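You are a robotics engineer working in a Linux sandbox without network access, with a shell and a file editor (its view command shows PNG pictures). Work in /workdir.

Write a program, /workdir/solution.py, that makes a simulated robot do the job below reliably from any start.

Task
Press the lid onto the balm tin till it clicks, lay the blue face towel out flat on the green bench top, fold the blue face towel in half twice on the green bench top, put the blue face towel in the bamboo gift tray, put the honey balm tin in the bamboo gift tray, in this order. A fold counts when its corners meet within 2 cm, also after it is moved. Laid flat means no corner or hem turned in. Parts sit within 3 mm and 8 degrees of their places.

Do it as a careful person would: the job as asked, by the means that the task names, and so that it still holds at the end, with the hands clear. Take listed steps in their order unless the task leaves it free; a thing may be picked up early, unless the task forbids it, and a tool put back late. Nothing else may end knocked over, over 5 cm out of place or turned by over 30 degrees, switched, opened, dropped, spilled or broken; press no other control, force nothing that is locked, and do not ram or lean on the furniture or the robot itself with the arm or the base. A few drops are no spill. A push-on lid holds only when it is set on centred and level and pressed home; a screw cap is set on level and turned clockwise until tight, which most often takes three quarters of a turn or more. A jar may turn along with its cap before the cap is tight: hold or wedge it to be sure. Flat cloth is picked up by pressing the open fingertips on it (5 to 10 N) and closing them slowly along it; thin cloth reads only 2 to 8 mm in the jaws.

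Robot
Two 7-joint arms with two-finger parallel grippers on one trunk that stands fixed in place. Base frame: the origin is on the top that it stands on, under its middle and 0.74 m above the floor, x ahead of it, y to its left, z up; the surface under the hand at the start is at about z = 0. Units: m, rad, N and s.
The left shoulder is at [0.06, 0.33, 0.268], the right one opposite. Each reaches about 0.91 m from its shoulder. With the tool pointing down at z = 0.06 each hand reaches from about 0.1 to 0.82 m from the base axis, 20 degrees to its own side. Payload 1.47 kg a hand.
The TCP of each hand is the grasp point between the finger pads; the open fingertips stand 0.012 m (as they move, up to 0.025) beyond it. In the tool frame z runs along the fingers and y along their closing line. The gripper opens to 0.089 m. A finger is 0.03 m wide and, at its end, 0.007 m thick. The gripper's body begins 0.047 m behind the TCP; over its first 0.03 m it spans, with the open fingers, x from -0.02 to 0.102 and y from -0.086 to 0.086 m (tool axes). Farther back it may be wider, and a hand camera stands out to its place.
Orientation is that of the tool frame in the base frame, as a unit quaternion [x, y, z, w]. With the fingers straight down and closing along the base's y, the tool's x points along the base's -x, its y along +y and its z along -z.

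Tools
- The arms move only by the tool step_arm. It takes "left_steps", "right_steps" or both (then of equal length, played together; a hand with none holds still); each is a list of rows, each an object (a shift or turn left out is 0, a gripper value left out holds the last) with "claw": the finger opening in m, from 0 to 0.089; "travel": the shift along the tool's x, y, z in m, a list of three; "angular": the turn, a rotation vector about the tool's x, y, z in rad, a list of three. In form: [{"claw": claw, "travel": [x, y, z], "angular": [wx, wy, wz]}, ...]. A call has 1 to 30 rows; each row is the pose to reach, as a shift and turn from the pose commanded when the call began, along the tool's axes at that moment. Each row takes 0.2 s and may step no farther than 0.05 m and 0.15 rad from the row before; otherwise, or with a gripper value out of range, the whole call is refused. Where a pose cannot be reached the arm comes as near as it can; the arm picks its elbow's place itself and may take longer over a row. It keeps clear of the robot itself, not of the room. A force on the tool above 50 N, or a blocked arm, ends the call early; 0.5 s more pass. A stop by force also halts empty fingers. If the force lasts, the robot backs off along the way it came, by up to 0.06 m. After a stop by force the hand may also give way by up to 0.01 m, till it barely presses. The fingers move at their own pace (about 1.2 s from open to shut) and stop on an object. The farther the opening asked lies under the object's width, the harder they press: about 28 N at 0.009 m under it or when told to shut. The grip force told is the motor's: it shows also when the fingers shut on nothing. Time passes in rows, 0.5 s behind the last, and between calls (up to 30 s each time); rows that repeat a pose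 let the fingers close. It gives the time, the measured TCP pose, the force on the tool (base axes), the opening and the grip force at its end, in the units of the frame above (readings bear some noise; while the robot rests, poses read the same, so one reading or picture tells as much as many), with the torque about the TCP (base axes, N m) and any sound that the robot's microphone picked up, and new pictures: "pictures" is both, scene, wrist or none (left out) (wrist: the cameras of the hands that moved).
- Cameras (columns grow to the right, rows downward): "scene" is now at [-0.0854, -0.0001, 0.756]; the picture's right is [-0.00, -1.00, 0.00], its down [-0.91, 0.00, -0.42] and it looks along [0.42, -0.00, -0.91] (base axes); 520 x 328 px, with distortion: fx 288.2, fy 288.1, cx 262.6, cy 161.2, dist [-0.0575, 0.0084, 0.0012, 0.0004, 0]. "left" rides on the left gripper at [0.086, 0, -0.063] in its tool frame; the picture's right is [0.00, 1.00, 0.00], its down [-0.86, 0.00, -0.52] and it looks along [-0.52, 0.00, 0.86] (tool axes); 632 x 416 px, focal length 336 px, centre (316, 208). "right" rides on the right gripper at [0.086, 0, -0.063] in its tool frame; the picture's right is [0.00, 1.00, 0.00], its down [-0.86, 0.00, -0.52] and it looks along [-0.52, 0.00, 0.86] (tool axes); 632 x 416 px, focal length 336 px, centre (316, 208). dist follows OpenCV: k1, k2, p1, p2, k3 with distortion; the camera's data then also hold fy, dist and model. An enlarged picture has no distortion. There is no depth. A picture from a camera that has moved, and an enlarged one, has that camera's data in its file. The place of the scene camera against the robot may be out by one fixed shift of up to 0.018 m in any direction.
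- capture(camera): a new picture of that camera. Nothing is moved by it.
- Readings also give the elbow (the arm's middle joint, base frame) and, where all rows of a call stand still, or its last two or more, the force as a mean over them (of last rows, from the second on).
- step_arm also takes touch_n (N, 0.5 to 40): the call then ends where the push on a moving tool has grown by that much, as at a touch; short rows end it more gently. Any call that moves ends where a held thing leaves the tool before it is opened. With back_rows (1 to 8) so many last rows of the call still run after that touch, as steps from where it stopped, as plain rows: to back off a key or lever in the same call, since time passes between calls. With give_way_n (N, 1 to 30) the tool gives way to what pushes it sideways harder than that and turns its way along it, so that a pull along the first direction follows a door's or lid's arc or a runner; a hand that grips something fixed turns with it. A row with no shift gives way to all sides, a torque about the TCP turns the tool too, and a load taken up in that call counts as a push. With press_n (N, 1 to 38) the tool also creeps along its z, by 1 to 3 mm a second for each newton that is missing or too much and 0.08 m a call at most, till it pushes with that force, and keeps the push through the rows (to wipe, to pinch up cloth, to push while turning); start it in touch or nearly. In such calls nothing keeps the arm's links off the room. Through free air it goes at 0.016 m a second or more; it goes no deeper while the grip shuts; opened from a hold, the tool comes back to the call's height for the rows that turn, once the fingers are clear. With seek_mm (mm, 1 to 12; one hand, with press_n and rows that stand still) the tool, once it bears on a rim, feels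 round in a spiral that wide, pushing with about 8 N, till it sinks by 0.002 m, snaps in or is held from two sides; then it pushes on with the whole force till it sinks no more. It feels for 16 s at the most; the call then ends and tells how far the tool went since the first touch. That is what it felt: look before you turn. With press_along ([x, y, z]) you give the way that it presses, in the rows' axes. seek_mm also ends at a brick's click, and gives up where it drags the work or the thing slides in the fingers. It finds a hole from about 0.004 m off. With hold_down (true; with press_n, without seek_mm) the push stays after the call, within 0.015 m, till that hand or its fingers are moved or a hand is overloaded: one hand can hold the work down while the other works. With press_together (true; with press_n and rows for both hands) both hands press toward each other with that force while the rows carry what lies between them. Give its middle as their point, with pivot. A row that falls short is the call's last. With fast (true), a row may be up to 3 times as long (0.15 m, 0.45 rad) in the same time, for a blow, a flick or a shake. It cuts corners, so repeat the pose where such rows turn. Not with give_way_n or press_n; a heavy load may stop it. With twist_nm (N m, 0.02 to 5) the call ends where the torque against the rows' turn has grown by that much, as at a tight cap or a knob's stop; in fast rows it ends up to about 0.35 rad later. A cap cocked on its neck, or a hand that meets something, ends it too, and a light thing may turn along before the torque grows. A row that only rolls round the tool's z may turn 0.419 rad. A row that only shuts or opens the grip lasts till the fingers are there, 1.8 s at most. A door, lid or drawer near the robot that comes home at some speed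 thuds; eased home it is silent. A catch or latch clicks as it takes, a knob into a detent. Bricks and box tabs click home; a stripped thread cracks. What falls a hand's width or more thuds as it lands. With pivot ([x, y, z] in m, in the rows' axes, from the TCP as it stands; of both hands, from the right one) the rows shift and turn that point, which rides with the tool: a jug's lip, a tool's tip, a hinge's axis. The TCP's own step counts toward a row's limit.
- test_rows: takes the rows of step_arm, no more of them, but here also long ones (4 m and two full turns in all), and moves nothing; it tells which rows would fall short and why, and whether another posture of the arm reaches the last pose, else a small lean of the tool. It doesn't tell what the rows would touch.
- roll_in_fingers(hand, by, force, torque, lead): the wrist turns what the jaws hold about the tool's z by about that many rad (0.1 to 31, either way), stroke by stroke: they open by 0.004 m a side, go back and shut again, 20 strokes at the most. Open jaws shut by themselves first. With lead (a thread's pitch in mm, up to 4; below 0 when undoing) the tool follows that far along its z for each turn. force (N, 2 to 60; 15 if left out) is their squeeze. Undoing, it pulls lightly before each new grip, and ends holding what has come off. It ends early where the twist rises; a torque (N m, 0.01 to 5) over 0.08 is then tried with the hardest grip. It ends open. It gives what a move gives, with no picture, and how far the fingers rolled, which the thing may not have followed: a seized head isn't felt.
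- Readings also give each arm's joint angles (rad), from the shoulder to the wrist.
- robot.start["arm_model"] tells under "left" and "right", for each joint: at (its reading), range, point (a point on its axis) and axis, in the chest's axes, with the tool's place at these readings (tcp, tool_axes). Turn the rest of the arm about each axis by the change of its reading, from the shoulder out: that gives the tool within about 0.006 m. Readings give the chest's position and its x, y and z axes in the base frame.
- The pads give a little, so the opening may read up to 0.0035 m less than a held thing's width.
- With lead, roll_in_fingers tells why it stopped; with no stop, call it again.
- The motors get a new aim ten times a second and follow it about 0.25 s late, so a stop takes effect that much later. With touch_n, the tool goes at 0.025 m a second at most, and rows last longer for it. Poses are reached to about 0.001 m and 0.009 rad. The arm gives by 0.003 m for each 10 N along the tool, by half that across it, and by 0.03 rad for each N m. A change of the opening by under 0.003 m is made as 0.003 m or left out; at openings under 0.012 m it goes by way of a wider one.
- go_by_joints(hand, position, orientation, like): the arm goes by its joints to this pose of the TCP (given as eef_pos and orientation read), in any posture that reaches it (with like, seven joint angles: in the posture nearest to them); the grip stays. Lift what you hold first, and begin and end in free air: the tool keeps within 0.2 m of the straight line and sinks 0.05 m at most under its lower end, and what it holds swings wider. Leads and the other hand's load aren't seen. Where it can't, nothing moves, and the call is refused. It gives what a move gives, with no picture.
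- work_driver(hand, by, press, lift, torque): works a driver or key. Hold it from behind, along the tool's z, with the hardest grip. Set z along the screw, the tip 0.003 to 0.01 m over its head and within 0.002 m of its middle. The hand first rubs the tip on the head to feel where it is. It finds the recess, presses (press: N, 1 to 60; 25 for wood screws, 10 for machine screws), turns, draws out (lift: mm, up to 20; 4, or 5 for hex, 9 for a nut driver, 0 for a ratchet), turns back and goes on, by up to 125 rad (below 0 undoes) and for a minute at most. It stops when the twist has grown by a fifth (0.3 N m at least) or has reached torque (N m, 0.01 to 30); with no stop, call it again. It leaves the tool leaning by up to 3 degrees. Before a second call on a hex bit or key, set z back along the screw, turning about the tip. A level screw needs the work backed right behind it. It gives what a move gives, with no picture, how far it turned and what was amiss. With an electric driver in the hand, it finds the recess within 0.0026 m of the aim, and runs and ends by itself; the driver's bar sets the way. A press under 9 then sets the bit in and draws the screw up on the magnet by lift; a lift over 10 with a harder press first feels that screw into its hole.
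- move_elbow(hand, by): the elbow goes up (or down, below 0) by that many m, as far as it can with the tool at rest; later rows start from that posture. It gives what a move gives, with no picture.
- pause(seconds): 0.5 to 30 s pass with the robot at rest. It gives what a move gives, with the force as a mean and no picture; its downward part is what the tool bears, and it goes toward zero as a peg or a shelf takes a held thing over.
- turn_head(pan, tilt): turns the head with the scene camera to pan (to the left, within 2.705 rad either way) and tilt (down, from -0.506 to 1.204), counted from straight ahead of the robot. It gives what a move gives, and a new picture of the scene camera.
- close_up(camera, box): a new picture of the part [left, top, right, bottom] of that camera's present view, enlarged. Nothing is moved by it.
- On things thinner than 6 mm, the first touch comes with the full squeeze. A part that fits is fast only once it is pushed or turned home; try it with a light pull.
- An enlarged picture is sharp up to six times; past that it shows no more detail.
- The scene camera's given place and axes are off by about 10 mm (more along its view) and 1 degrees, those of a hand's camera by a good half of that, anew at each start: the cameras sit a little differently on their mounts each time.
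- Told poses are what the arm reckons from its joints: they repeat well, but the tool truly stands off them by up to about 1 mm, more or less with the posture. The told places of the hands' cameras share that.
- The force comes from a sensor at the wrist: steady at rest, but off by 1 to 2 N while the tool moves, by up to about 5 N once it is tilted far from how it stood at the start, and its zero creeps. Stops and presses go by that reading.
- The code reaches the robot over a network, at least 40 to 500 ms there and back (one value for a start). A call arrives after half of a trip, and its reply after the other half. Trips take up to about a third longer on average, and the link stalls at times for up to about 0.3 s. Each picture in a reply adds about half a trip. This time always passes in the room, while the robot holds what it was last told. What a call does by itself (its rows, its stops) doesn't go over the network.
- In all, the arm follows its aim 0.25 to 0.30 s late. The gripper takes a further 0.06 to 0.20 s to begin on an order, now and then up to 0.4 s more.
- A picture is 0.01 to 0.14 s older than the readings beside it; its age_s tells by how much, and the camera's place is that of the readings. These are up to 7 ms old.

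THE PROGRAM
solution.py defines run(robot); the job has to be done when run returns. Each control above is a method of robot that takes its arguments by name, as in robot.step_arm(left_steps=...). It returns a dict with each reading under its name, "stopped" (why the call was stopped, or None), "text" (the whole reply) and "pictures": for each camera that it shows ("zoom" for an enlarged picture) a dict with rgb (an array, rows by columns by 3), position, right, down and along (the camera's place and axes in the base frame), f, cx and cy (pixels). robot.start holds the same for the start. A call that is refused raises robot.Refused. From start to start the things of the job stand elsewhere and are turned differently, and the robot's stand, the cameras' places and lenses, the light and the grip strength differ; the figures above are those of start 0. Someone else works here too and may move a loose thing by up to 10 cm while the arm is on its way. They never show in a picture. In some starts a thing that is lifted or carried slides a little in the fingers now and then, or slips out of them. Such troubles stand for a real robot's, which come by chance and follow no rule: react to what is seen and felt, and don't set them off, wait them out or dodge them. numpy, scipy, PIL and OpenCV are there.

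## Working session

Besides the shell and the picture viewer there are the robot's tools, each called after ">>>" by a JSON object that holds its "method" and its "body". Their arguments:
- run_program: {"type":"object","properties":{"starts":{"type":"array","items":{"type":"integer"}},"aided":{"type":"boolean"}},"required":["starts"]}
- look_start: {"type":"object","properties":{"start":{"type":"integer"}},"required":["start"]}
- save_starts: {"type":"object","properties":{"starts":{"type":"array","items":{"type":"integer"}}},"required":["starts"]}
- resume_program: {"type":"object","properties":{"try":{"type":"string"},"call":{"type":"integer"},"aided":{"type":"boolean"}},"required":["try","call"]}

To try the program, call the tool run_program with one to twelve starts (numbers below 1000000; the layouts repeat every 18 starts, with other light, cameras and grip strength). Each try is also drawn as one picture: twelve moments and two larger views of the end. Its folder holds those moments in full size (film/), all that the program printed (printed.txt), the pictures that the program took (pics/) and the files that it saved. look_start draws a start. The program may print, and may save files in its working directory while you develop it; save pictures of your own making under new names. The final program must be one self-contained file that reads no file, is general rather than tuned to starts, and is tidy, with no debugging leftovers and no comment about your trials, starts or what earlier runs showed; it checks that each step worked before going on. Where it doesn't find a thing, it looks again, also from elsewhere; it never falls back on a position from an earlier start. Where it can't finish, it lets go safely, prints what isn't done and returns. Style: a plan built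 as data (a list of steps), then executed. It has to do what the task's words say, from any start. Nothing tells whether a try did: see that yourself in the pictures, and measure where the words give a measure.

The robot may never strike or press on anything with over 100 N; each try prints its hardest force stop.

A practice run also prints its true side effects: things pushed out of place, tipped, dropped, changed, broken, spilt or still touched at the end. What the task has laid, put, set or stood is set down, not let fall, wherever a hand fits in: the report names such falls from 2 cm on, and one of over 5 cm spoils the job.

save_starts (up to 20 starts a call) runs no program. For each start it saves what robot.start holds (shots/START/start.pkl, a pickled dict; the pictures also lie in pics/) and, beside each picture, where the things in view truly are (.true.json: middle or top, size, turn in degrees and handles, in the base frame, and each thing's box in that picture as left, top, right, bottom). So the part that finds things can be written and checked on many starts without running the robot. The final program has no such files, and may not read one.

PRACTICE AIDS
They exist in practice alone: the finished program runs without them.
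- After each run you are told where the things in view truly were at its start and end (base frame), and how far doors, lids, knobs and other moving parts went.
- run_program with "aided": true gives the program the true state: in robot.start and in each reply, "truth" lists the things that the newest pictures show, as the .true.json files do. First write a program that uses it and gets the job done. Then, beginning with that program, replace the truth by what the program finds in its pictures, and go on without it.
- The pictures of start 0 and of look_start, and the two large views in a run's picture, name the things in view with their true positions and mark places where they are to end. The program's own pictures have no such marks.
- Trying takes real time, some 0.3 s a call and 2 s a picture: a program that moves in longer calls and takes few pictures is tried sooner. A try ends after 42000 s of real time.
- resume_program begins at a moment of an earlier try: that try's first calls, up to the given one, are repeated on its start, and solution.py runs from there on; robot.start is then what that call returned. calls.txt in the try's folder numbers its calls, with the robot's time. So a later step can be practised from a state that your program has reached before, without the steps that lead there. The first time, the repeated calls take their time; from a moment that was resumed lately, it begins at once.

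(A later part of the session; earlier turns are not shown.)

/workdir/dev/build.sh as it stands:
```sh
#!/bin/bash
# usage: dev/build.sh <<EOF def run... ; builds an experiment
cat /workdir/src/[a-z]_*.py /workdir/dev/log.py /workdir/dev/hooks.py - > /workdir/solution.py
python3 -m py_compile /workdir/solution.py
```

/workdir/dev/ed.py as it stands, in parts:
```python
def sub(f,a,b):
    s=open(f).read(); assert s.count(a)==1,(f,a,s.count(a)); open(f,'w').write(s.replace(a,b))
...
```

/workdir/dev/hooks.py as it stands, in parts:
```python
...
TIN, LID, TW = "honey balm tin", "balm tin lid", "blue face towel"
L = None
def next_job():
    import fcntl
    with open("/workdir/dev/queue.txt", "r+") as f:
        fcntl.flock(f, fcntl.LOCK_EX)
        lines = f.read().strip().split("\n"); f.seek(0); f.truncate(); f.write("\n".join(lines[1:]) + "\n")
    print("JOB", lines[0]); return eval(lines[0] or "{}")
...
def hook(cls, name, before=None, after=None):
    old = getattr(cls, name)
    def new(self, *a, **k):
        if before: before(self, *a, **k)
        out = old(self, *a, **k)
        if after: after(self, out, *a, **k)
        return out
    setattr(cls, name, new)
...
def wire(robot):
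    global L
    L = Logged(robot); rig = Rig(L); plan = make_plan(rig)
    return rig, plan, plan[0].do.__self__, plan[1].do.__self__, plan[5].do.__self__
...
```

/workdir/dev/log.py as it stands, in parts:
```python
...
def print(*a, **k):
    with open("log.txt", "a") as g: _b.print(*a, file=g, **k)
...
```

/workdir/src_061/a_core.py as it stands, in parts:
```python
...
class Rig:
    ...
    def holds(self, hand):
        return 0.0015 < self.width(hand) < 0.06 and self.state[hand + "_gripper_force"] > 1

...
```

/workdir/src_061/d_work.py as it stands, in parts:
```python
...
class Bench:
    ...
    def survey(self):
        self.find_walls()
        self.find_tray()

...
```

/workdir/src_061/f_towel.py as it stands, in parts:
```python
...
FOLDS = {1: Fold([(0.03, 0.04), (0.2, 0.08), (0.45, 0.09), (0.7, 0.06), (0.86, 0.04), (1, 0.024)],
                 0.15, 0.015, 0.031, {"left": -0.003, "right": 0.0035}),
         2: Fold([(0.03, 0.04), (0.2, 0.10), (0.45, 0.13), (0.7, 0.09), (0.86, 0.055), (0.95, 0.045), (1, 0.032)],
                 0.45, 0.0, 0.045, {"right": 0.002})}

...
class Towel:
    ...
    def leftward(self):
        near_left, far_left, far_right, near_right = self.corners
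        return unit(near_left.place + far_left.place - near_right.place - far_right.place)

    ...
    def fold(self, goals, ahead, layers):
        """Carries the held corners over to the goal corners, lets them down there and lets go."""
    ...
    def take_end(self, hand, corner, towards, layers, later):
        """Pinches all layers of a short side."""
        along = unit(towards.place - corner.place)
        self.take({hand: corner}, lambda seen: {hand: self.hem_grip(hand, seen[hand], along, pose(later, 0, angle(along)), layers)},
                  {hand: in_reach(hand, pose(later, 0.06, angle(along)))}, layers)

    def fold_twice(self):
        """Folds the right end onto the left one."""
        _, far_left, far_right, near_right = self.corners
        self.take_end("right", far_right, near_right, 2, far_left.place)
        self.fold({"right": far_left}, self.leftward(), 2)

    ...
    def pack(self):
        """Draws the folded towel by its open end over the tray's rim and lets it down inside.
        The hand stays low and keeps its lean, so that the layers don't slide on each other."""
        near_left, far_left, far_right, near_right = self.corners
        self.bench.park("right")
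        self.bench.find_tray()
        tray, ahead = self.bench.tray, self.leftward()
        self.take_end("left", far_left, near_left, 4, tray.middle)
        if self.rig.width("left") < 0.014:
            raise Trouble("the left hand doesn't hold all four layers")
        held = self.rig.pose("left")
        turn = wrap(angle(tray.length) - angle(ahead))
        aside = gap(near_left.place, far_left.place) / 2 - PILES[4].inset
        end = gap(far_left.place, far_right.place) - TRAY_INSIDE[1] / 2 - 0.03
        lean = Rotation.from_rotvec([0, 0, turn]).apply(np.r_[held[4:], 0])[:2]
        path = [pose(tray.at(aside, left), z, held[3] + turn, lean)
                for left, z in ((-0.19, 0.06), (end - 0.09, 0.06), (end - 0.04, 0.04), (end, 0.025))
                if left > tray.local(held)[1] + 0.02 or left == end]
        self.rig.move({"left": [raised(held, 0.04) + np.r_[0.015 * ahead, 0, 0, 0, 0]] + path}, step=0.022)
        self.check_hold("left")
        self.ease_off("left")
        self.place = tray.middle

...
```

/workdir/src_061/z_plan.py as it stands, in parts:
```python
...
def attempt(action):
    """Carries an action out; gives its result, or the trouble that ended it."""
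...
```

```bash
cd /workdir; cat dev/hooks.py; cat dev/log.py; sed -n '/^put the towel in the tray/,/^put the tin/p' runs/061_start126/log.txt | cut -c1-260
```

```text
# ================= development hooks =================
TIN, LID, TW = "honey balm tin", "balm tin lid", "blue face towel"
L = None
def next_job():
    import fcntl
    with open("/workdir/dev/queue.txt", "r+") as f:
        lines = f.read().strip().split("\n"); f.seek(0); f.truncate(); f.write("\n".join(lines[1:]) + "\n")
    print("JOB", lines[0]); return eval(lines[0] or "{}")
def offsets(tag=""):
    if TW not in L.truths: return
    t = L.truths[TW]; o = np.array(t["own_corners"]); d = o[:, None] - o[None]
    print("   OWN", tag, t["own_corners"], "open", t["lies_open"], "top", t["top_z"], "max h %.0f 3d %.0f" % (1000 * np.linalg.norm(d[..., :2], axis=-1).max(), 1000 * np.linalg.norm(d, axis=-1).max()))
def hook(cls, name, before=None, after=None):
    old = getattr(cls, name)
    def new(self, *a, **k):
        if before: before(self, *a, **k)
        out = old(self, *a, **k)
        if after: after(self, out, *a, **k)
        return out
    setattr(cls, name, new)
def snap(tag, w, hands):
    if len(hands) == 1 and globals().get("SNAP"): L.capture(camera=list(hands)[0])
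    L.capture(camera="scene"); L.show(tag, w.rig, *hands); offsets(tag)
def _sides(w):
    q, m = w.cloth.quad(); return f"quad {q.ravel()} sides {np.linalg.norm(np.roll(q, -1, 0) - q, axis=1)} stray {m:.4f} spread {w.cloth.spread:.3f}"
hook(Towel, "pinch", before=lambda w, g, *a: print("   grips", {h: (np.round(v[0], 3).tolist(), v[1]) for h, v in g.items()}), after=lambda w, o, g, *a: snap("pinched", w, g))
hook(Towel, "release", before=lambda w, *h, **k: snap("releasing", w, h))
hook(Towel, "sight", after=lambda w, o, h, c, *a: (print("   sight", h, c.place, "->", o.place, np.round(np.degrees([angle(e) for e in o.edges]))), L.show("", w.rig, h), offsets("sight")))
hook(Towel, "lies_in", after=lambda w, o, n, *a: (L.show(f"lies_in {n} {o} " + _sides(w), w.rig), offsets(f"lies{n}")))
hook(Towel, "packed", after=lambda w, o: (L.show(f"packed {o}", w.rig), offsets("packed")))
hook(Cloth, "edge_along", after=lambda c, o, a, b: print("   hem", a, b, "%.3f edge %.3f" % (gap(a, b), o)))
hook(Tin, "sight", after=lambda t, o, k, *a: L.show(f"sight {k} {o['place']} {o['slope']}", t.rig, things=[LID if k == "lid" else TIN]) if L.truths else print("   sight", k, o["place"], o["slope"]))
hook(Bench, "survey", after=lambda b, o: print("   walls", b.rig.walls, "tray", b.tray.middle, b.tray.size, np.degrees(angle(b.tray.length)) - 90, "zone", b.zone()))
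def wire(robot):
    global L
    L = Logged(robot); rig = Rig(L); plan = make_plan(rig)
    return rig, plan, plan[0].do.__self__, plan[1].do.__self__, plan[5].do.__self__
def finish(undone):
    L.capture(camera="scene"); offsets("end"); print("UNDONE", [s.name for s in undone], "real %.0f" % (_time.time() - L.t0))
    o = np.array(L.truths[TW]["own_corners"]) if TW in L.truths else np.zeros((4, 3)); d = o[:, None] - o[None]
    _b.print("undone", len(undone), "spread %.0f/%.0f" % (1000 * np.linalg.norm(d[..., :2], axis=-1).max(), 1000 * np.linalg.norm(d, axis=-1).max()), "alarms", L.alarms[:3], "real %.0f" % (_time.time() - L.t0))
def _rows_before(rig, rows, *a, **k): rig._q0 = {h: rig.joints(h).tolist() for h in rows}
def _log_rows(old):
    def new(rig, rows, *a, **k):
        _rows_before(rig, rows)
        try: return old(rig, rows, *a, **k)
        finally:
            with open("rows.jsonl", "a") as g: g.write(_json.dumps({"n": L.n, "touch": "touch_n" in k, "q0": rig._q0, "q1": {h: rig.joints(h).tolist() for h in rows}, "rows": {h: np.round(v, 4).tolist() for h, v in rows.items()}}) + "\n")
    return new
Rig.step = _log_rows(Rig.step)


# ================= development only =================
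import time as _time, pickle as _pickle, json as _json
np.set_printoptions(precision=3, suppress=True, linewidth=200)
_MODEL = {'arm_model': {'left': {'at': [1.34617, -0.38781, -1.11195, 2.07921, -0.36442, 1.26065, -2.75937], 'range': [[-3.05433, 3.05433], [-2.02458, 2.05949], [-3.05433, 3.05433], [-0.05236, 3.15905], [-3.05433, 3.05433], [-1.65806, 3.10669], [-3.05433, 3.05433]], 'point': [[0.06, 0.33, 0.0], [0.06, 0.33, 0.0], [0.0353, 0.438, 0.2713], [0.086, 0.4275, 0.2801], [0.4196, 0.3236, 0.2448], [0.4196, 0.3236, 0.2448], [0.4902, 0.2954, 0.1479]], 'axis': [[0.0, 0.0, -1.0], [0.9749, 0.2228, 0.0], [0.0842, -0.3686, -0.9258], [0.2469, 0.9078, -0.339], [-0.8843, 0.3542, 0.3043], [0.372, 0.9282, 0.0006], [-0.0012, -0.0002, 1.0]], 'slides': [False, False, False, False, False, False, False], 'tcp': [0.4904, 0.2954, -0.0019], 'tool_axes': [[-1.0, -0.001, -0.0012], [-0.001, 1.0, 0.0002], [0.0012, 0.0002, -1.0]]}, 'right': {'at': [0.90809, -0.39985, -0.27943, 2.18306, -0.1103, 1.34495, -2.46702], 'range': [[-3.05433, 3.05433], [-2.02458, 2.05949], [-3.05433, 3.05433], [-0.05236, 3.15905], [-3.05433, 3.05433], [-1.65806, 3.10669], [-3.05433, 3.05433]], 'point': [[0.06, -0.33, 0.0], [0.06, -0.33, 0.0], [-0.0102, -0.4199, 0.2699], [0.0298, -0.3922, 0.2896], [0.3094, -0.1797, 0.2882], [0.3094, -0.1797, 0.2882], [0.3688, -0.1321, 0.1913]], 'axis': [[0.0, 0.0, 1.0], [-0.7884, 0.6152, 0.0], [-0.2395, -0.3069, 0.9211], [-0.6014, 0.7917, 0.1074], [0.7614, 0.6087, -0.2231], [-0.6244, 0.7811, 0.0002], [0.0005, 0.0006, -1.0]], 'slides': [False, False, False, False, False, False, False], 'tcp': [0.3689, -0.1321, 0.0415], 'tool_axes': [[-1.0, 0.0002, -0.0005], [0.0002, 1.0, 0.0006], [0.0005, 0.0006, -1.0]]}}, 'chest position': [-0.0001, -0.0, 0.2678]}
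import builtins as _b
def print(*a, **k):
    with open("log.txt", "a") as g: _b.print(*a, file=g, **k)
class Logged:
    def __init__(self, robot):
        self._r, self.Refused, self.n, self.t0, self.quiet = robot, robot.Refused, 0, _time.time(), False
        self.start = dict(robot.start)
        if "arm_model" not in self.start: self.start["arm_model"] = _MODEL["arm_model"]
        self.truths, self.alarms = {}, []
        self._note(self.start)
        self.last = self.start
        self._keep("start", {}, self.start)
    def _note(self, out):
        for t in out.get("truth", []): self.truths[t["name"]] = t
    def _keep(self, name, kw, out):
        with open("state.jsonl", "a") as g: g.write(_json.dumps({"n": self.n, "name": name, "opts": {k: v for k, v in kw.items() if not k.endswith("_steps")}, "rows": max([len(v) for k, v in kw.items() if k.endswith("_steps")] + [0]), "stopped": out.get("stopped"), "state": {k: v for k, v in out.items() if k.startswith(("left_", "right_", "clock"))}}) + "\n")
    def __getattr__(self, name):
        def f(**kw):
            out = getattr(self._r, name)(**kw)
            self.n += 1; self._note(out)
            if "left_eef_pos" in out: self.last = out; self._keep(name, kw, out)
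            notes = [l[:200] for l in out["text"].split("\n") if not l.startswith(("left_","right_","chest","head","clock","stopped in","picture","hardest press","stops so far")) and "joints allow" not in l and "times; it has" not in l and l != "taken"]
            st = out.get("stopped") or ""
            if notes or (st and "as much as was asked" not in st) or name == "go_by_joints": print(f"   [{self.n}] {name}", st[:130], notes)
            if (st and "as much as was asked" not in st) or any("leant" in n for n in notes): self.alarms.append((self.n, st[:90], notes[:1]))
            if out.get("pictures") and out.get("truth"):
                with open("truth.jsonl", "a") as g: g.write(_json.dumps({"n": self.n, "cams": {k: np.asarray(p["position"]).tolist() for k, p in out["pictures"].items()}, "state": {k: v for k, v in self.last.items() if k.startswith(("left_","right_","clock"))}, "truth": out["truth"]}) + "\n")
            return out
        return f
    def show(self, tag, rig, *hands, things=()):
        o = self.last
        s = f"[{self.n}] t={o['clock']} real={_time.time()-self.t0:.0f} {tag}"
        for h in hands: s += f" | {h[0]} {np.round(rig.pose(h),4)} F{o[h+'_wrist_force']} w={o[h+'_width']} g={o[h+'_gripper_force']}"
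        for n in things:
            t = self.truths.get(n)
            if t and n == "blue face towel": s += f"\n      own {t['own_corners']} open {t['lies_open']} top {t['top_z']}"
            elif t: s += f"\n      {n} {t['centre']} tilt {t.get('tilt')}"
        print(s)
put the towel in the tray
   [162] go_by_joints  []
   [163] go_by_joints  []
   [166] go_by_joints  []
   [167] go_by_joints  []
   sight left [0.576 0.033] -> [0.582 0.034] [-178.  -84.]
[169] t=335.2 real=648  | l [ 0.517  0.005  0.084  0.046  0.009 -0.128] F[0.4, -0.6, 0.2] w=0.0889 g=0.1
   OWN sight [[0.579, 0.034, 0.004], [0.58, 0.034, 0.009], [0.575, 0.029, 0.017], [0.577, 0.019, 0.021]] open 0.26 top 0.038 max h 15 3d 23
   grips {'left': ([0.524, -0.004, 0.0, 0.048, 0.005, -0.13], 0.088)}
[175] t=346.1 real=704 pinched | l [ 0.526 -0.037  0.009  0.047  0.018 -0.335] F[-0.4, -1.5, 12.2] w=0.0189 g=20.5
   OWN pinched [[0.574, -0.008, 0.004], [0.569, 0.0, 0.01], [0.575, -0.004, 0.039], [0.576, -0.018, 0.065]] open 0.22 top 0.065 max h 19 3d 62
   [181] go_by_joints  []
   [182] go_by_joints  []
   [183] go_by_joints  []
   [184] go_by_joints  []
[186] t=367.5 real=823 packed True
   OWN packed [[0.54, 0.317, 0.008], [0.543, 0.354, 0.008], [0.54, 0.347, 0.022], [0.539, 0.345, 0.036]] open 0.25 top 0.052 max h 37 3d 40
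put the tin in the tray
```

```bash
cd /workdir; cat dev/at.py; cat dev/tile.py; cat dev/pack_run.py; ls runs/061_start126/pics | tail -22; nproc; tail -45 runs/061_start126/calls.txt | cut -c1-150 | head -30
```

```text
#!/usr/bin/env python3
"""at.py run n... : picture files of the calls numbered n in log.txt"""
import sys,json,glob,os,numpy as np
def files(run):
    T=[json.loads(l) for l in open(run+'/truth.jsonl')]
    P=[f for f in sorted(glob.glob(run+'/pics/*.png'),key=lambda f:int(os.path.basename(f).split('_')[0])) if not os.path.basename(f).startswith('000') and os.path.exists(f[:-4]+'.json')]
    out={};i=0
    for t in T:
        for cam,pos in t['cams'].items():
            for j in range(i,len(P)):
                if P[j].endswith(cam+'.png') and np.abs(np.array(json.load(open(P[j][:-4]+'.json'))['position'])-pos).max()<1e-6:
                    out[t['n']]=(P[j],t); i=j+1; break
    return out
if __name__=='__main__':
    F=files(sys.argv[1])
    for n in sys.argv[2:]:
        print(F[max(k for k in F if k<=int(n))][0],end=' ')
#!/usr/bin/env python3
"""tile.py out cols files..."""
import sys, cv2, numpy as np, os
out, cols = sys.argv[1], int(sys.argv[2])
W = int(os.environ.get("W", 632)); H = int(W * 416 / 632)
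ims = []
for f in sys.argv[3:]:
    im = cv2.imread(f)
    s = min(W / im.shape[1], H / im.shape[0])
    im = cv2.resize(im, None, fx=s, fy=s, interpolation=cv2.INTER_AREA if s < 1 else cv2.INTER_CUBIC)
    c = np.zeros((H, W, 3), np.uint8); c[:im.shape[0], :im.shape[1]] = im[:H, :W]
    parts = f.split("/")
    cv2.putText(c, (parts[1][:16] + " " if len(parts) > 2 else "") + os.path.basename(f)[:-4], (4, 14), 0, 0.45, (0, 0, 255), 1)
    ims.append(c)
while len(ims) % cols: ims.append(np.zeros((H, W, 3), np.uint8))
cv2.imwrite(out, np.vstack([np.hstack(ims[i:i + cols]) for i in range(0, len(ims), cols)]))
X = {}
def order4():
    o = np.array(L.truths[TW]["own_corners"]) * 1000
    return np.argsort(o[:, 2])
def report(tag, hand="left", cam="scene"):
    L.capture(camera=cam)
    o = np.array(L.truths[TW]["own_corners"])[X["order"]] * 1000
    d = o[:, None] - o[None]; s = L.last
    _b.print("%-8s B moved (%3.0f %3.0f) " % (tag, *(o[0] - X["B"])[:2]) + " ".join("%s(%3.0f %3.0f %2.0f)" % (n, *(p - np.r_[o[0, :2], 0])) for n, p in zip("BADC", o)),
             "max %.0f w %.1f Fz %.1f" % (np.linalg.norm(d[..., :2], axis=-1).max(), 1000 * s[hand + "_width"], s[hand + "_wrist_force"][2]))
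_step = Rig.step
def staged(rig, rows, claws, **options):
    if "press_n" in options and X.get("stages") and len(rows["left"]) > 8:
        n = len(rows["left"])
        for a, b in zip(X["stages"], X["stages"][1:] + [n]):
            z = rig.pose("left")[2] - rows["left"][max(a - 1, 0)][2]
            _step(rig, {"left": [p + [0, 0, z, 0, 0, 0] for p in rows["left"][a:b]]}, {"left": claws["left"][a:b]}, **options)
            report("row %d" % b, cam="left")
        return False
    return _step(rig, rows, claws, **options)
Rig.step = staged
def _after(w, o, *a):
    report("pinched")
    if X.get("now"):
        w.ease_off("left") if X["now"] == "ease" else w.release("left", width=0.035)
        report("let go", cam="left"); raise Trouble("end")
hook(Towel, "pinch", after=_after)
hook(Towel, "ease_off", before=lambda w, *a: report("arrived", cam="left"), after=lambda w, o, *a: report("eased", cam="left"))
def run(robot):
    r, plan, b, t, w = wire(robot)
    job = next_job(); _b.print(job)
    for k, v in job.items():
        globals()[k].update(v)
    b.survey()
    w.folded_twice()
    X["order"] = order4(); X["B"] = np.array(L.truths[TW]["own_corners"])[X["order"][0]] * 1000
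    report("before")
    print("put the towel in the tray")
    trouble = attempt(w.pack)
    if trouble: _b.print(trouble)
    else: _b.print(holds(plan[8])); report("packed")
SNAP = True
189_scene.json
189_scene.png
193_right.json
193_right.png
198_left.json
198_left.png
203_left.json
203_left.png
208_left.json
208_left.png
209_scene.json
209_scene.png
221_left.json
221_left.png
223_left.json
223_left.png
225_left.json
225_left.png
235_left.json
235_left.png
237_scene.json
237_scene.png
2
157 313.3 s step_arm
158 314.7 s step_arm
159 318.6 s step_arm
160 318.8 s capture
161 322.6 s step_arm
162 324.0 s go_by_joints
163 325.3 s go_by_joints
164 327.9 s step_arm
165 328.2 s capture
166 330.0 s go_by_joints
167 331.3 s go_by_joints
168 335.2 s step_arm
169 335.5 s capture
170 337.5 s step_arm
171 339.6 s step_arm
172 343.9 s step_arm
173 346.1 s step_arm
174 346.3 s capture
175 346.7 s capture
176 351.6 s step_arm
177 353.0 s step_arm
178 354.4 s step_arm
179 358.0 s step_arm
180 359.6 s step_arm
181 361.0 s go_by_joints
182 362.2 s go_by_joints
183 363.4 s go_by_joints
184 364.8 s go_by_joints
185 367.5 s step_arm
186 367.7 s capture
```

```bash
cd /workdir; W=520 dev/tile.py v/a.png 3 $(for s in 126 138 140; do n=$(grep -h "pinched" runs/061_start$s/log.txt | grep '^\[' | tail -1 | sed -E 's/^\[([0-9]+)\].*/\1/'); m=$(grep -h "packed" runs/061_start$s/log.txt | grep '^\[' | tail -1 | sed -E 's/^\[([0-9]+)\].*/\1/'); dev/at.py runs/061_start$s $((n-1)) $n $m; done)
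```

```text
(no output)
```

View /workdir/v/a.png

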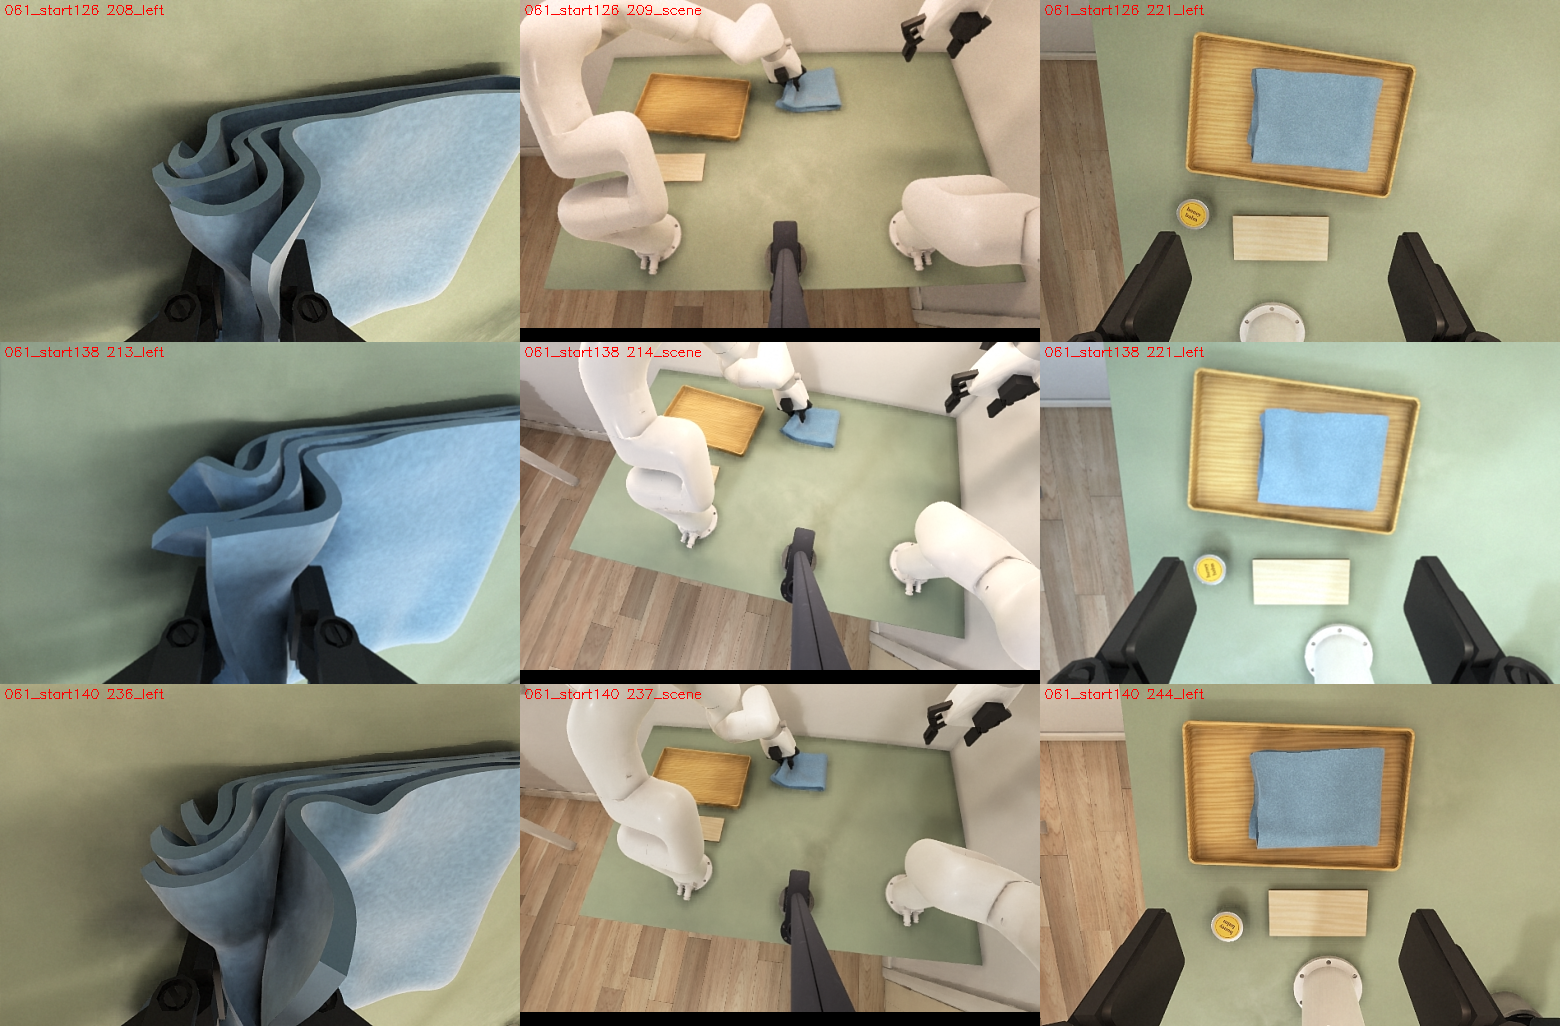

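```bash
cd /workdir
for f in runs/04[0-9]_*/log.txt runs/061_*/log.txt runs/03[5-9]_*/log.txt; do s=$(echo $f | sed -E 's/.*start([0-9]+).*/\1/'); w=$(grep -m1 "walls" $f | grep tray); [ -n "$w" ] && echo "$((s%18)) $s $w"; done | sort -n | awk '!seen[$1]++' ; cat dev/fold2_run.py; cat dev/mock.py | head -120
```

```text
0 126    walls [ 0.702 -0.595] tray [0.47  0.287] [0.216 0.339] -8.067604064941406 zone [0.58  0.032]
1 127    walls [ 0.687 -0.586] tray [0.473 0.333] [0.216 0.338] -8.954055786132812 zone [0.58  0.076]
2 110    walls [ 0.693 -0.595] tray [0.459 0.334] [0.215 0.339] -6.329643249511719 zone [0.58  0.081]
3 111    walls [ 0.687 -0.493] tray [0.467 0.384] [0.216 0.341] 6.210465908050537 zone [0.58  0.102]
4 112    walls [ 0.69 -0.49] tray [0.476 0.399] [0.216 0.341] -8.311134338378906 zone [0.58  0.101]
5 113    walls [ 0.69 -0.49] tray [0.459 0.431] [0.215 0.339] 4.05965518951416 zone [0.58  0.099]
6 114    walls [ 0.69  -0.787] tray [0.476 0.095] [0.216 0.34 ] -3.4967041015625 zone [ 0.58  -0.153]
7 133    walls [ 0.687 -0.586] tray [0.447 0.307] [0.216 0.34 ] -2.4258499145507812 zone [0.58 0.06]
8 116    walls [ 0.597 -0.691] tray [0.376 0.222] [0.217 0.341] -1.84893798828125 zone [ 0.497 -0.109]
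9 117    walls [ 0.693 -0.595] tray [0.447 0.29 ] [0.216 0.339] -5.289100646972656 zone [0.58  0.039]
10 100    walls [ 0.696 -0.493] tray [0.459 0.432] [0.215 0.339] -0.7015914916992188 zone [0.58  0.099]
11 101    walls [ 0.69  -0.586] tray [0.476 0.311] [0.216 0.339] -8.292686462402344 zone [0.58  0.055]
12 120    walls [ 0.639 -0.493] tray [0.427 0.402] [0.215 0.34 ] -7.711219787597656 zone [0.539 0.147]
13 103    walls [ 0.702 -0.697] tray [0.451 0.193] [0.216 0.341] 0.4721584618091583 zone [ 0.58  -0.051]
14 122    walls [ 0.639 -0.544] tray [0.4   0.385] [0.216 0.339] -1.9778366088867188 zone [0.539 0.139]
15 105    walls [ 0.645 -0.544] tray [0.392 0.381] [0.216 0.339] 1.504022240638733 zone [0.545 0.135]
16 106    walls [ 0.69  -0.487] tray [0.476 0.422] [0.216 0.34 ] -8.884757995605469 zone [0.58  0.102]
17 107    walls [ 0.693 -0.493] tray [0.469 0.391] [0.215 0.34 ] 4.930427551269531 zone [0.58  0.101]
def run(robot):
    r, plan, b, t, w = wire(robot)
    for k, v in next_job().items():
        globals()[k].update(v)
    b.survey()
    print("fold the towel in half")
    if w.folded_once():
        for s in plan[7:9]:
            print(s.name)
            if isinstance(attempt(s.do), Trouble): break
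            holds(s)
    finish([])
"""Kinematic stand-in: plays the towel's moves with made-up corners and reports the arms' room."""
import sys; sys.path.insert(0,'/workdir/dev')
from data import *
import time
ns=load_src(); exec(open('/workdir/dev/log.py').read().split('import builtins')[0],ns)
globals().update({k:v for k,v in ns.items() if not k.startswith('__')})
np.set_printoptions(precision=2,suppress=True,linewidth=200)
class Fake:
    class Refused(Exception): pass
    def __init__(s,walls,q):
        s.arms={h:Arm(_MODEL,h) for h in SIDE}; s.walls=walls; s.q=q; s.w=dict.fromkeys(SIDE,0.089); s.log=[]; s.gbj=0; s.calls=0; s.tag=''
        s.start=dict(s.reply(),**_MODEL); s.minroom=1; s.notes=[]; s.held_gbj=0
    def reply(s,stopped=None):
        o={'stopped':stopped}
        for h in SIDE:
            p,t,_,_=s.arms[h].chain(s.q[h]); o.update({h+'_eef_pos':p,h+'_orientation':Rotation.from_matrix(t).as_quat(),h+'_joint angles':s.q[h],h+'_width':s.w[h],h+'_gripper_force':10})
        return o
    def reach(s,h,goal,frame,q):
        a=s.arms[h]
        for _ in range(30):
            p,t,J=a.jacobian(q); e=np.r_[goal-p,cv2.Rodrigues(frame@t.T)[0].ravel()]
            if np.abs(e).max()<1e-4: break
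            free=np.ones(7)
            for _ in range(3):
                Jf=J*free; st=Jf.T@np.linalg.solve(Jf@Jf.T+1e-5*np.eye(6),e); st*=min(1,0.1/np.abs(st).max())
                bad=(q+st>a.range[:,1])|(q+st<a.range[:,0])
                if not bad.any(): break
                free[bad]=0
            q=np.clip(q+st,*a.range.T)
        return q,np.abs(e).max()
    def note(s,h,e):
        r=s.arms[h].strain(s.q[h],Surroundings(s.walls,np.ones(3),np.ones(3)))[0]
        s.post=min(getattr(s,'post',1),gap(s.arms[h].chain(s.q[h])[2][3],(0,0)))
        o='left' if h=='right' else 'right'; P,Q=s.arms[h].chain(s.q[h])[2],s.arms[o].chain(s.q[o])[2]; s.other=min(getattr(s,'other',1),np.linalg.norm(P[4]-Q[3]),np.linalg.norm(P[3]-Q[4]),np.linalg.norm(P[3]-Q[3]))
        if r<s.minroom and s.tag!='survey': s.minroom=r; s.where=s.tag
        if e>0.004: s.notes.append('%s short %s %.3f %s'%(s.tag,h,e,s.q[h]))
    def step_arm(s,touch_n=None,press_n=None,**k):
        s.calls+=1
        for h in SIDE:
            p,t,_,_=s.arms[h].chain(s.q[h])
            for row in k.get(h+'_steps',[]):
                if 'claw' in row: s.w[h]=max(0.005,row['claw'])
                s.q[h],e=s.reach(h,p+t@row.get('travel',np.zeros(3)),t@Rotation.from_rotvec(row.get('angular',np.zeros(3))).as_matrix(),s.q[h]); s.note(h,e)
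        return s.reply()
    def go_by_joints(s,hand,position,orientation,like):
        s.gbj+=1; s.held_gbj+=s.w[hand]<0.01
        s.q[hand],e=s.reach(hand,np.array(position),Rotation.from_quat(orientation).as_matrix(),np.array(like)); s.note(hand,e); return s.reply()
class T_:
    def __init__(s,y): s.right_edge=y
def corner(xy,a,opening=np.pi/2): return Corner(np.array(xy),[way(a-opening/2),way(a+opening/2)])
def rect(far_left,depth,length,turn):
    u,v=way(turn+np.pi),way(turn-np.pi/2); q=[far_left+depth*u,far_left,far_left+length*v,far_left+depth*u+length*v]
    return [Corner(q[i],[unit(q[j%4]-q[i]) for j in (i-1,i+1)]) for i in range(4)]
class C_:
    spread=0.3
    def __init__(s,c): s.c=c; s.middle=np.zeros(2)
    def corners(s): return [s.c]
def trial(walls,edge,seed):
    rng=np.random.default_rng(seed)
    starts=sorted(glob.glob('/workdir/runs/042*/state.jsonl')); st=json.loads(open(starts[seed%len(starts)]).readline())['state']
    f=Fake(np.array(walls),{h:np.array(st[h+'_joint angles']) for h in SIDE}); rig=Rig(f); b=Bench(rig); b.tray=T_(edge); w=Towel(rig,b)
    b.look=lambda h:None; w.sight=lambda h,c,l=1:c
    def do(tag,fn):
        f.tag=tag
        try: fn()
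        except Trouble as t:
            f.notes.append('%s: %s'%(tag,t))
            for a in (w.let_go,rig.set_free):
                try: a()
                except Trouble as t: f.notes.append('rescue: %s'%t)
    def look(xy):
        b.park('left'); b.look_from('right',looking_down('right',np.clip(xy,[0.3,walls[1]+0.22],[walls[0]-0.15,0.2]),0.48))
    do('survey',lambda:b.look_from('right',pose((0.33,-0.25),0.31,2.4))); rig.walls,rig.walls_seen=np.array(walls),True
    do('park',b.park); z=b.zone(); mid=z-[0.15,0.2]
    for k in range(2):
        do('look',lambda:look(mid+rng.uniform(-0.05,0.05,2)))
        tip=corner(rng.uniform((0.18,max(walls[1]+0.16,z[1]-0.5)),(0.28,z[1]-0.25)),rng.uniform(0,1.2),1.0) if k==0 else corner(rng.uniform((0.25,z[1]-0.45),(z[0],z[1])),0,1.4)
        if k: tip=corner(tip.place,angle(mid-tip.place)+rng.uniform(-0.5,0.5),1.4)
        ns['find_cloth']=lambda *a:C_(corner(z-[0.2,0.03],-np.pi/2+rng.uniform(-0.6,0.6),1.0))
        do('tips%d %s'%(k,tip.place),lambda:w.lay_by_tips(C_(tip),False))
    for k in range(2):
        do('look',lambda:look(mid))
        if k==0: l,r=(z-[0.27,0.1],z-[0.06,0.46]) if seed%2 else (z-[0.05,0.0],z-[0.25,0.35])
        else: l,r=z,z-[0,0.41]
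        a=angle(l-r); s=1 if k else rng.choice([-1,1])
        cs={'left':corner(l,a+np.pi-s*np.pi/4),'right':corner(r,a+s*np.pi/4)}
        def hem(): w.take_hem(cs,w.held_at(0.2,0.3,0.37,{})); w.lay(TOWEL_LENGTH-0.02,TOWEL_WIDTH,z[0]-0.02)
        do('hem%d'%k,hem)
    fl=z+rng.uniform(-0.012,0.012,2); turn=rng.uniform(-0.04,0.04)
    do('look',lambda:look(mid)); w.corners=rect(fl,0.295,0.41,turn); do('fold1',w.fold_once)
    do('look',lambda:look(mid+[0.07,0])); w.corners=rect(fl,0.147,0.415,turn); do('fold2',w.fold_twice)
    do('look',lambda:look(mid+[0.07,0.1])); do('park',b.park)
    return f
if __name__=='__main__':
    for walls,edge in (((0.693,-0.49),0.24),((0.643,-0.49),0.23),((0.643,-0.54),0.21),((0.693,-0.59),0.11),((0.593,-0.69),0.055),((0.693,-0.79),-0.07)):
        R=[]
        for seed in range(int(sys.argv[1]),int(sys.argv[2])):
            t=time.process_time(); f=trial(walls,edge,seed); R.append((f.minroom,f.post,f.other,f.calls,f.gbj,f.held_gbj,time.process_time()-t))
            if f.notes or f.minroom<0.02: print('  ',walls,seed,'room %.3f'%f.minroom,f.where,len(f.notes),f.notes[:2])
        R=np.array(R); print(walls,'min room %.3f post %.3f other %.3f'%tuple(R[:,:3].min(0)),'mean room,post,calls,gbj,held,cpu',R.mean(0))grep: runs/03[5-9]_*/log.txt: No such file or directory
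```

```bash
cd /workdir; cat dev/ed.py; python3 - <<'EOF'
exec(open('/workdir/dev/ed.py').read())
sub(F,'''0.031, {"left": -0.003, "right": 0.0035}''','''0.031, {"left": 0.006, "right": -0.006}''')
sub(F,'0.45, 0.0, 0.045, {"right": 0.002}','0.45, 0.0, 0.036, {"right": 0.002}')
sub(F,'''        """Folds the right end onto the left one."""
        _, far_left, far_right, near_right = self.corners
        self.take_end("right", far_right, near_right, 2, far_left.place)
        self.fold({"right": far_left}, self.leftward(), 2)''','''        """Folds the left end onto the right one, so that the crease faces the tray."""
        near_left, far_left, far_right, _ = self.corners
        self.take_end("right", far_left, near_left, 2, far_right.place)
        self.fold({"right": far_right}, -self.leftward(), 2)''')
sub(F,'''for left, z in ((-0.19, 0.06),''','''for left, z in ((-0.32, 0.04), (-0.19, 0.06),''')
EOF
grep -n "lies_in\|^fold\|^put" runs/061_start126/log.txt | cut -c1-100
cat > dev/folds_run.py <<'EOF'
X = {}
def order4():
    return np.argsort(np.array(L.truths[TW]["own_corners"])[:, 2])
def report(tag, hand="left", cam="scene"):
    L.capture(camera=cam)
    if cam != "scene": L.capture(camera="scene")
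    o = np.array(L.truths[TW]["own_corners"])[X["order"]] * 1000
    d = o[:, None] - o[None]; s = L.last
    _b.print("[%d] %-8s bottom moved (%3.0f %3.0f) " % (L.n, tag, *(o[0] - X["B"])[:2]) + " ".join("(%3.0f %3.0f %2.0f)" % tuple(p - np.r_[o[0, :2], 0]) for p in o),
             "max %.0f w %.1f Fz %.1f top %.0f" % (np.linalg.norm(d[..., :2], axis=-1).max(), 1000 * s[hand + "_width"], s[hand + "_wrist_force"][2], 1000 * L.truths[TW]["top_z"]))
def mark():
    X["order"] = order4(); X["B"] = np.array(L.truths[TW]["own_corners"])[X["order"][0]] * 1000
    report("before")
def _after(w, o, g, later, layers=1):
    if layers == 4: report("pinched", hand=list(g)[0])
hook(Towel, "pinch", after=_after)
hook(Towel, "ease_off", before=lambda w, h: report("arrived", h, h), after=lambda w, o, h: report("eased", h, h))
def run(robot):
    r, plan, b, t, w = wire(robot)
    job = next_job(); _b.print(job)
    for k, v in job.items():
        globals()[k].update(v)
    b.survey()
    first = X.get("first", 8)
    holds(plan[first - 1])
    for i in range(first, 9):
        s = plan[i]
        if i == 8: mark()
        print(s.name)
        trouble = attempt(s.do)
        if isinstance(trouble, Trouble): _b.print(trouble); break
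        _b.print(s.name, holds(s), L.n)
        if i == 8: report("packed")
SNAP = True
EOF
dev/build.sh < dev/folds_run.py; echo 'dict(X=dict(first=6))' > dev/queue.txt
```

```text
def sub(f,a,b):
    s=open(f).read(); assert s.count(a)==1,(f,a,s.count(a)); open(f,'w').write(s.replace(a,b))
def between(f,a,b,new):
    s=open(f).read(); i=s.index(a); j=s.index(b,i) if b else len(s); open(f,'w').write(s[:i]+new+s[j:])
A,B,C,D,T,F,Z=['/workdir/src/'+n+'.py' for n in 'a_core b_sight c_cloth d_work e_tin f_towel z_plan'.split()]
48:[105] t=209.0 real=367 lies_in 1 False quad [ 0.377 -0.088  0.562  0.068  0.56  -0.536  0.565 -0.
65:[123] t=251.4 real=474 lies_in 1 True quad [ 0.292  0.021  0.589  0.029  0.608 -0.375  0.314 -0.3
67:fold the towel in half
87:[143] t=289.3 real=553 lies_in 2 True quad [ 0.433  0.03   0.578  0.035  0.604 -0.38   0.456 -0.3
89:fold the towel in half again
101:[160] t=318.6 real=634 lies_in 4 True quad [ 0.432  0.026  0.576  0.033  0.598 -0.17   0.448 -0.
103:put the towel in the tray
120:put the tin in the tray
```

```bash
cd /workdir; sed -n 120,126p runs/061_start126/calls.txt
```

```text
120 242.8 s go_by_joints
121 247.6 s step_arm
122 251.4 s step_arm
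123 251.7 s capture
124 253.6 s go_by_joints
125 254.9 s go_by_joints
126 259.9 s step_arm
```

>>> {"method": "resume_program", "body": {"try": "061_start126", "call": 122, "aided": true}}

```text
start 126: the program crashed; ended at 267 s after 9 calls; force stops 0; side effects: none; picture: runs/062_start126/film.png
truly, at the start (base frame, m): balm tin lid middle [0.208, 0.346, 0.013], turned -105.0 degrees; blue face towel middle [0.337, -0.326, 0.02], its own corners [[0.337, -0.219, 0.017], [0.42, -0.267, 0.003], [0.398, -0.281, 0.028], [0.184, -0.374, 0.004]], 27% lying open; green bench top top [0.314, 0.005, 0.0], turned -90.0 degrees; bamboo gift tray inside top [0.465, 0.284, 0.005], turned -8.0 degrees; honey balm tin middle [0.287, 0.231, 0.022], turned 96.0 degrees; bamboo gift tray middle [0.465, 0.284, 0.014], turned -8.0 degrees; balm board middle [0.257, 0.3, 0.005], turned -90.0 degrees
truly, at the end (base frame, m): blue face towel middle [0.453, -0.179, 0.003], its own corners [[0.593, 0.029, 0.009], [0.296, 0.025, 0.006], [0.319, -0.393, 0.003], [0.609, -0.383, 0.005]], 100% lying open; green bench top top [0.314, 0.005, 0.0], turned -90.0 degrees; bamboo gift tray inside top [0.465, 0.284, 0.005], turned -8.0 degrees; honey balm tin middle [0.308, 0.458, 0.013], turned 163.0 degrees; bamboo gift tray middle [0.465, 0.284, 0.014], turned -8.0 degrees
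{'X': {'first': 6}}
Traceback (most recent call last):
  File "solution.py", line 1601, in run
    b.survey()
    ~~~~~~~~^^
  File "solution.py", line 1545, in new
    out = old(self, *a, **k)
  File "solution.py", line 756, in survey
    self.find_walls()
    ~~~~~~~~~~~~~~~^^
  File "solution.py", line 740, in find_walls
    raise Trouble("the bench's edges are not in sight")
<run_path>.Trouble: the bench's edges are not in sight
```

```bash
cd /workdir; ls runs | tail -3; ls runs/062_start126/pics; cat dev/queue.txt; W=480 dev/tile.py v/a.png 3 $(ls runs/062_start126/pics/*right.png | tail -3); diff -r src src_061 | head -40
```

```text
061_start142
061_start152
062_start126
158_right.json
158_right.png
162_right.json
162_right.png
164_right.json
164_right.png

diff -r src/f_towel.py src_061/f_towel.py
23c23
<                  0.15, 0.015, 0.031, {"left": 0.006, "right": -0.006}),
---
>                  0.15, 0.015, 0.031, {"left": -0.003, "right": 0.0035}),
25c25
<                  0.45, 0.0, 0.036, {"right": 0.002})}
---
>                  0.45, 0.0, 0.045, {"right": 0.002})}
345,348c345,348
<         """Folds the left end onto the right one, so that the crease faces the tray."""
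<         near_left, far_left, far_right, _ = self.corners
<         self.take_end("right", far_left, near_left, 2, far_right.place)
<         self.fold({"right": far_right}, -self.leftward(), 2)
---
>         """Folds the right end onto the left one."""
>         _, far_left, far_right, near_right = self.corners
>         self.take_end("right", far_right, near_right, 2, far_left.place)
>         self.fold({"right": far_left}, self.leftward(), 2)
369c369
<                 for left, z in ((-0.32, 0.04), (-0.19, 0.06), (end - 0.09, 0.06), (end - 0.04, 0.04), (end, 0.025))
---
>                 for left, z in ((-0.19, 0.06), (end - 0.09, 0.06), (end - 0.04, 0.04), (end, 0.025))
```

View /workdir/v/a.png

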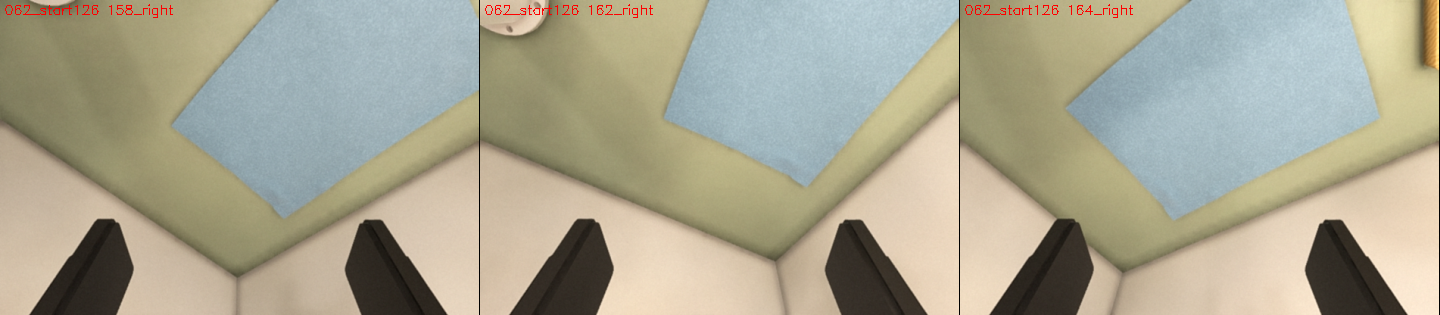

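```bash
cd /workdir; cat dev/data.py; python3 - <<'EOF'
import cv2,numpy as np
im=cv2.imread('/workdir/runs/062_start126/pics/164_right.png')[...,::-1].astype(float)
lg=np.log(im+6); ch=lg[...,[0,2]]-lg[...,1:2]
for n,(x,y) in dict(bench=(100,60),towel=(350,120),tray=(625,40),wall=(560,260)).items(): print(n,ch[y-3:y+3,x-3:x+3].reshape(-1,2).mean(0).round(2))
EOF
```

```text
import json,glob,os,sys,numpy as np,cv2
def load_src(*names):
    ns={}
    exec("".join(open(f).read() for f in sorted(glob.glob('/workdir/src/*.py'))),ns); return ns
def pic(f):
    d=json.load(open(f[:-4]+'.json')); d={k:(np.array(v) if isinstance(v,list) else v) for k,v in d.items()}
    d['rgb']=np.ascontiguousarray(cv2.imread(f)[...,::-1]); return d
def run_pics(run):
    """yields (file, hand, picture, truth dict, state)"""
    T=[json.loads(l) for l in open(run+'/truth.jsonl')] if os.path.exists(run+'/truth.jsonl') else []
    i=0; known={}
    for f in sorted(glob.glob(run+'/pics/*.png'),key=lambda f:int(os.path.basename(f).split('_')[0])):
        h=f[:-4].split('_')[-1]
        if not os.path.exists(f[:-4]+'.json'): continue
        p=pic(f); st=None
        for j in range(i,len(T)):
            if h in T[j]['cams'] and np.abs(np.array(T[j]['cams'][h])-p['position']).max()<1e-6:
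                for k in range(i,j+1):
                    for t in T[k]['truth']: known[t['name']]=t
                st=T[j]; i=j+(len(T[j]['cams'])==1); break
        yield f,h,p,dict(known),st
def views(run, ns):
    """yields (file, hand, picture, view, truth, state), calibrated as the program would be in the end"""
    P=[x for x in run_pics(run) if x[1] in ('left','right')]
    tips={h:[] for h in ('left','right')}
    for f,h,p,T,st in P:
        if st is None or st['state'].get(h+'_width',0.089)>0.088:
            s=ns['find_fingertips'](p)
            if s is not None: tips[h].append(s)
    tints={}
    for f,h,p,T,st in P:
        if os.path.basename(f).startswith('000') or not tips[h]: continue
        v=ns['View'](p,ns['mount_error'](np.median(tips[h],axis=0)),tints.get(h)); v.first=h not in tints; tints[h]=v.tint; v.tips=np.array(tips[h])
        yield f,h,p,v,T,st
def views(run, ns, want=lambda t: True):
    """yields (file, hand, picture, view, truth by name, record), in the order of the calls"""
    from at import files
    F=[(f,f[:-4].split('_')[-1],t) for n,(f,t) in sorted(files(run).items())]
    F=[(f,h,pic(f),t) for f,h,t in F if h in ('left','right')]
    tips={h:[] for h in ('left','right')}; tints={}
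    for h in tips:
        for f in glob.glob(run+'/pics/000_%s.png'%h):
            s=ns['find_fingertips'](pic(f))
            if s is not None: tips[h].append(s)
    for f,h,p,t in F:
        if t['state'].get(h+'_width',0.089)>0.088:
            s=ns['find_fingertips'](p)
            if s is not None: tips[h].append(s)
        if h in tints and not want(t) or not tips[h]: continue
        v=ns['View'](p,ns['mount_error'](np.median(tips[h],axis=0)),tints.get(h)); tints[h]=v.tint
        if want(t): yield f,h,p,v,{x['name']:x for x in t['truth']},t
bench [ 0.04 -0.27]
towel [-0.11  0.03]
tray [ 0.31 -0.65]
wall [ 0.09 -0.14]
```

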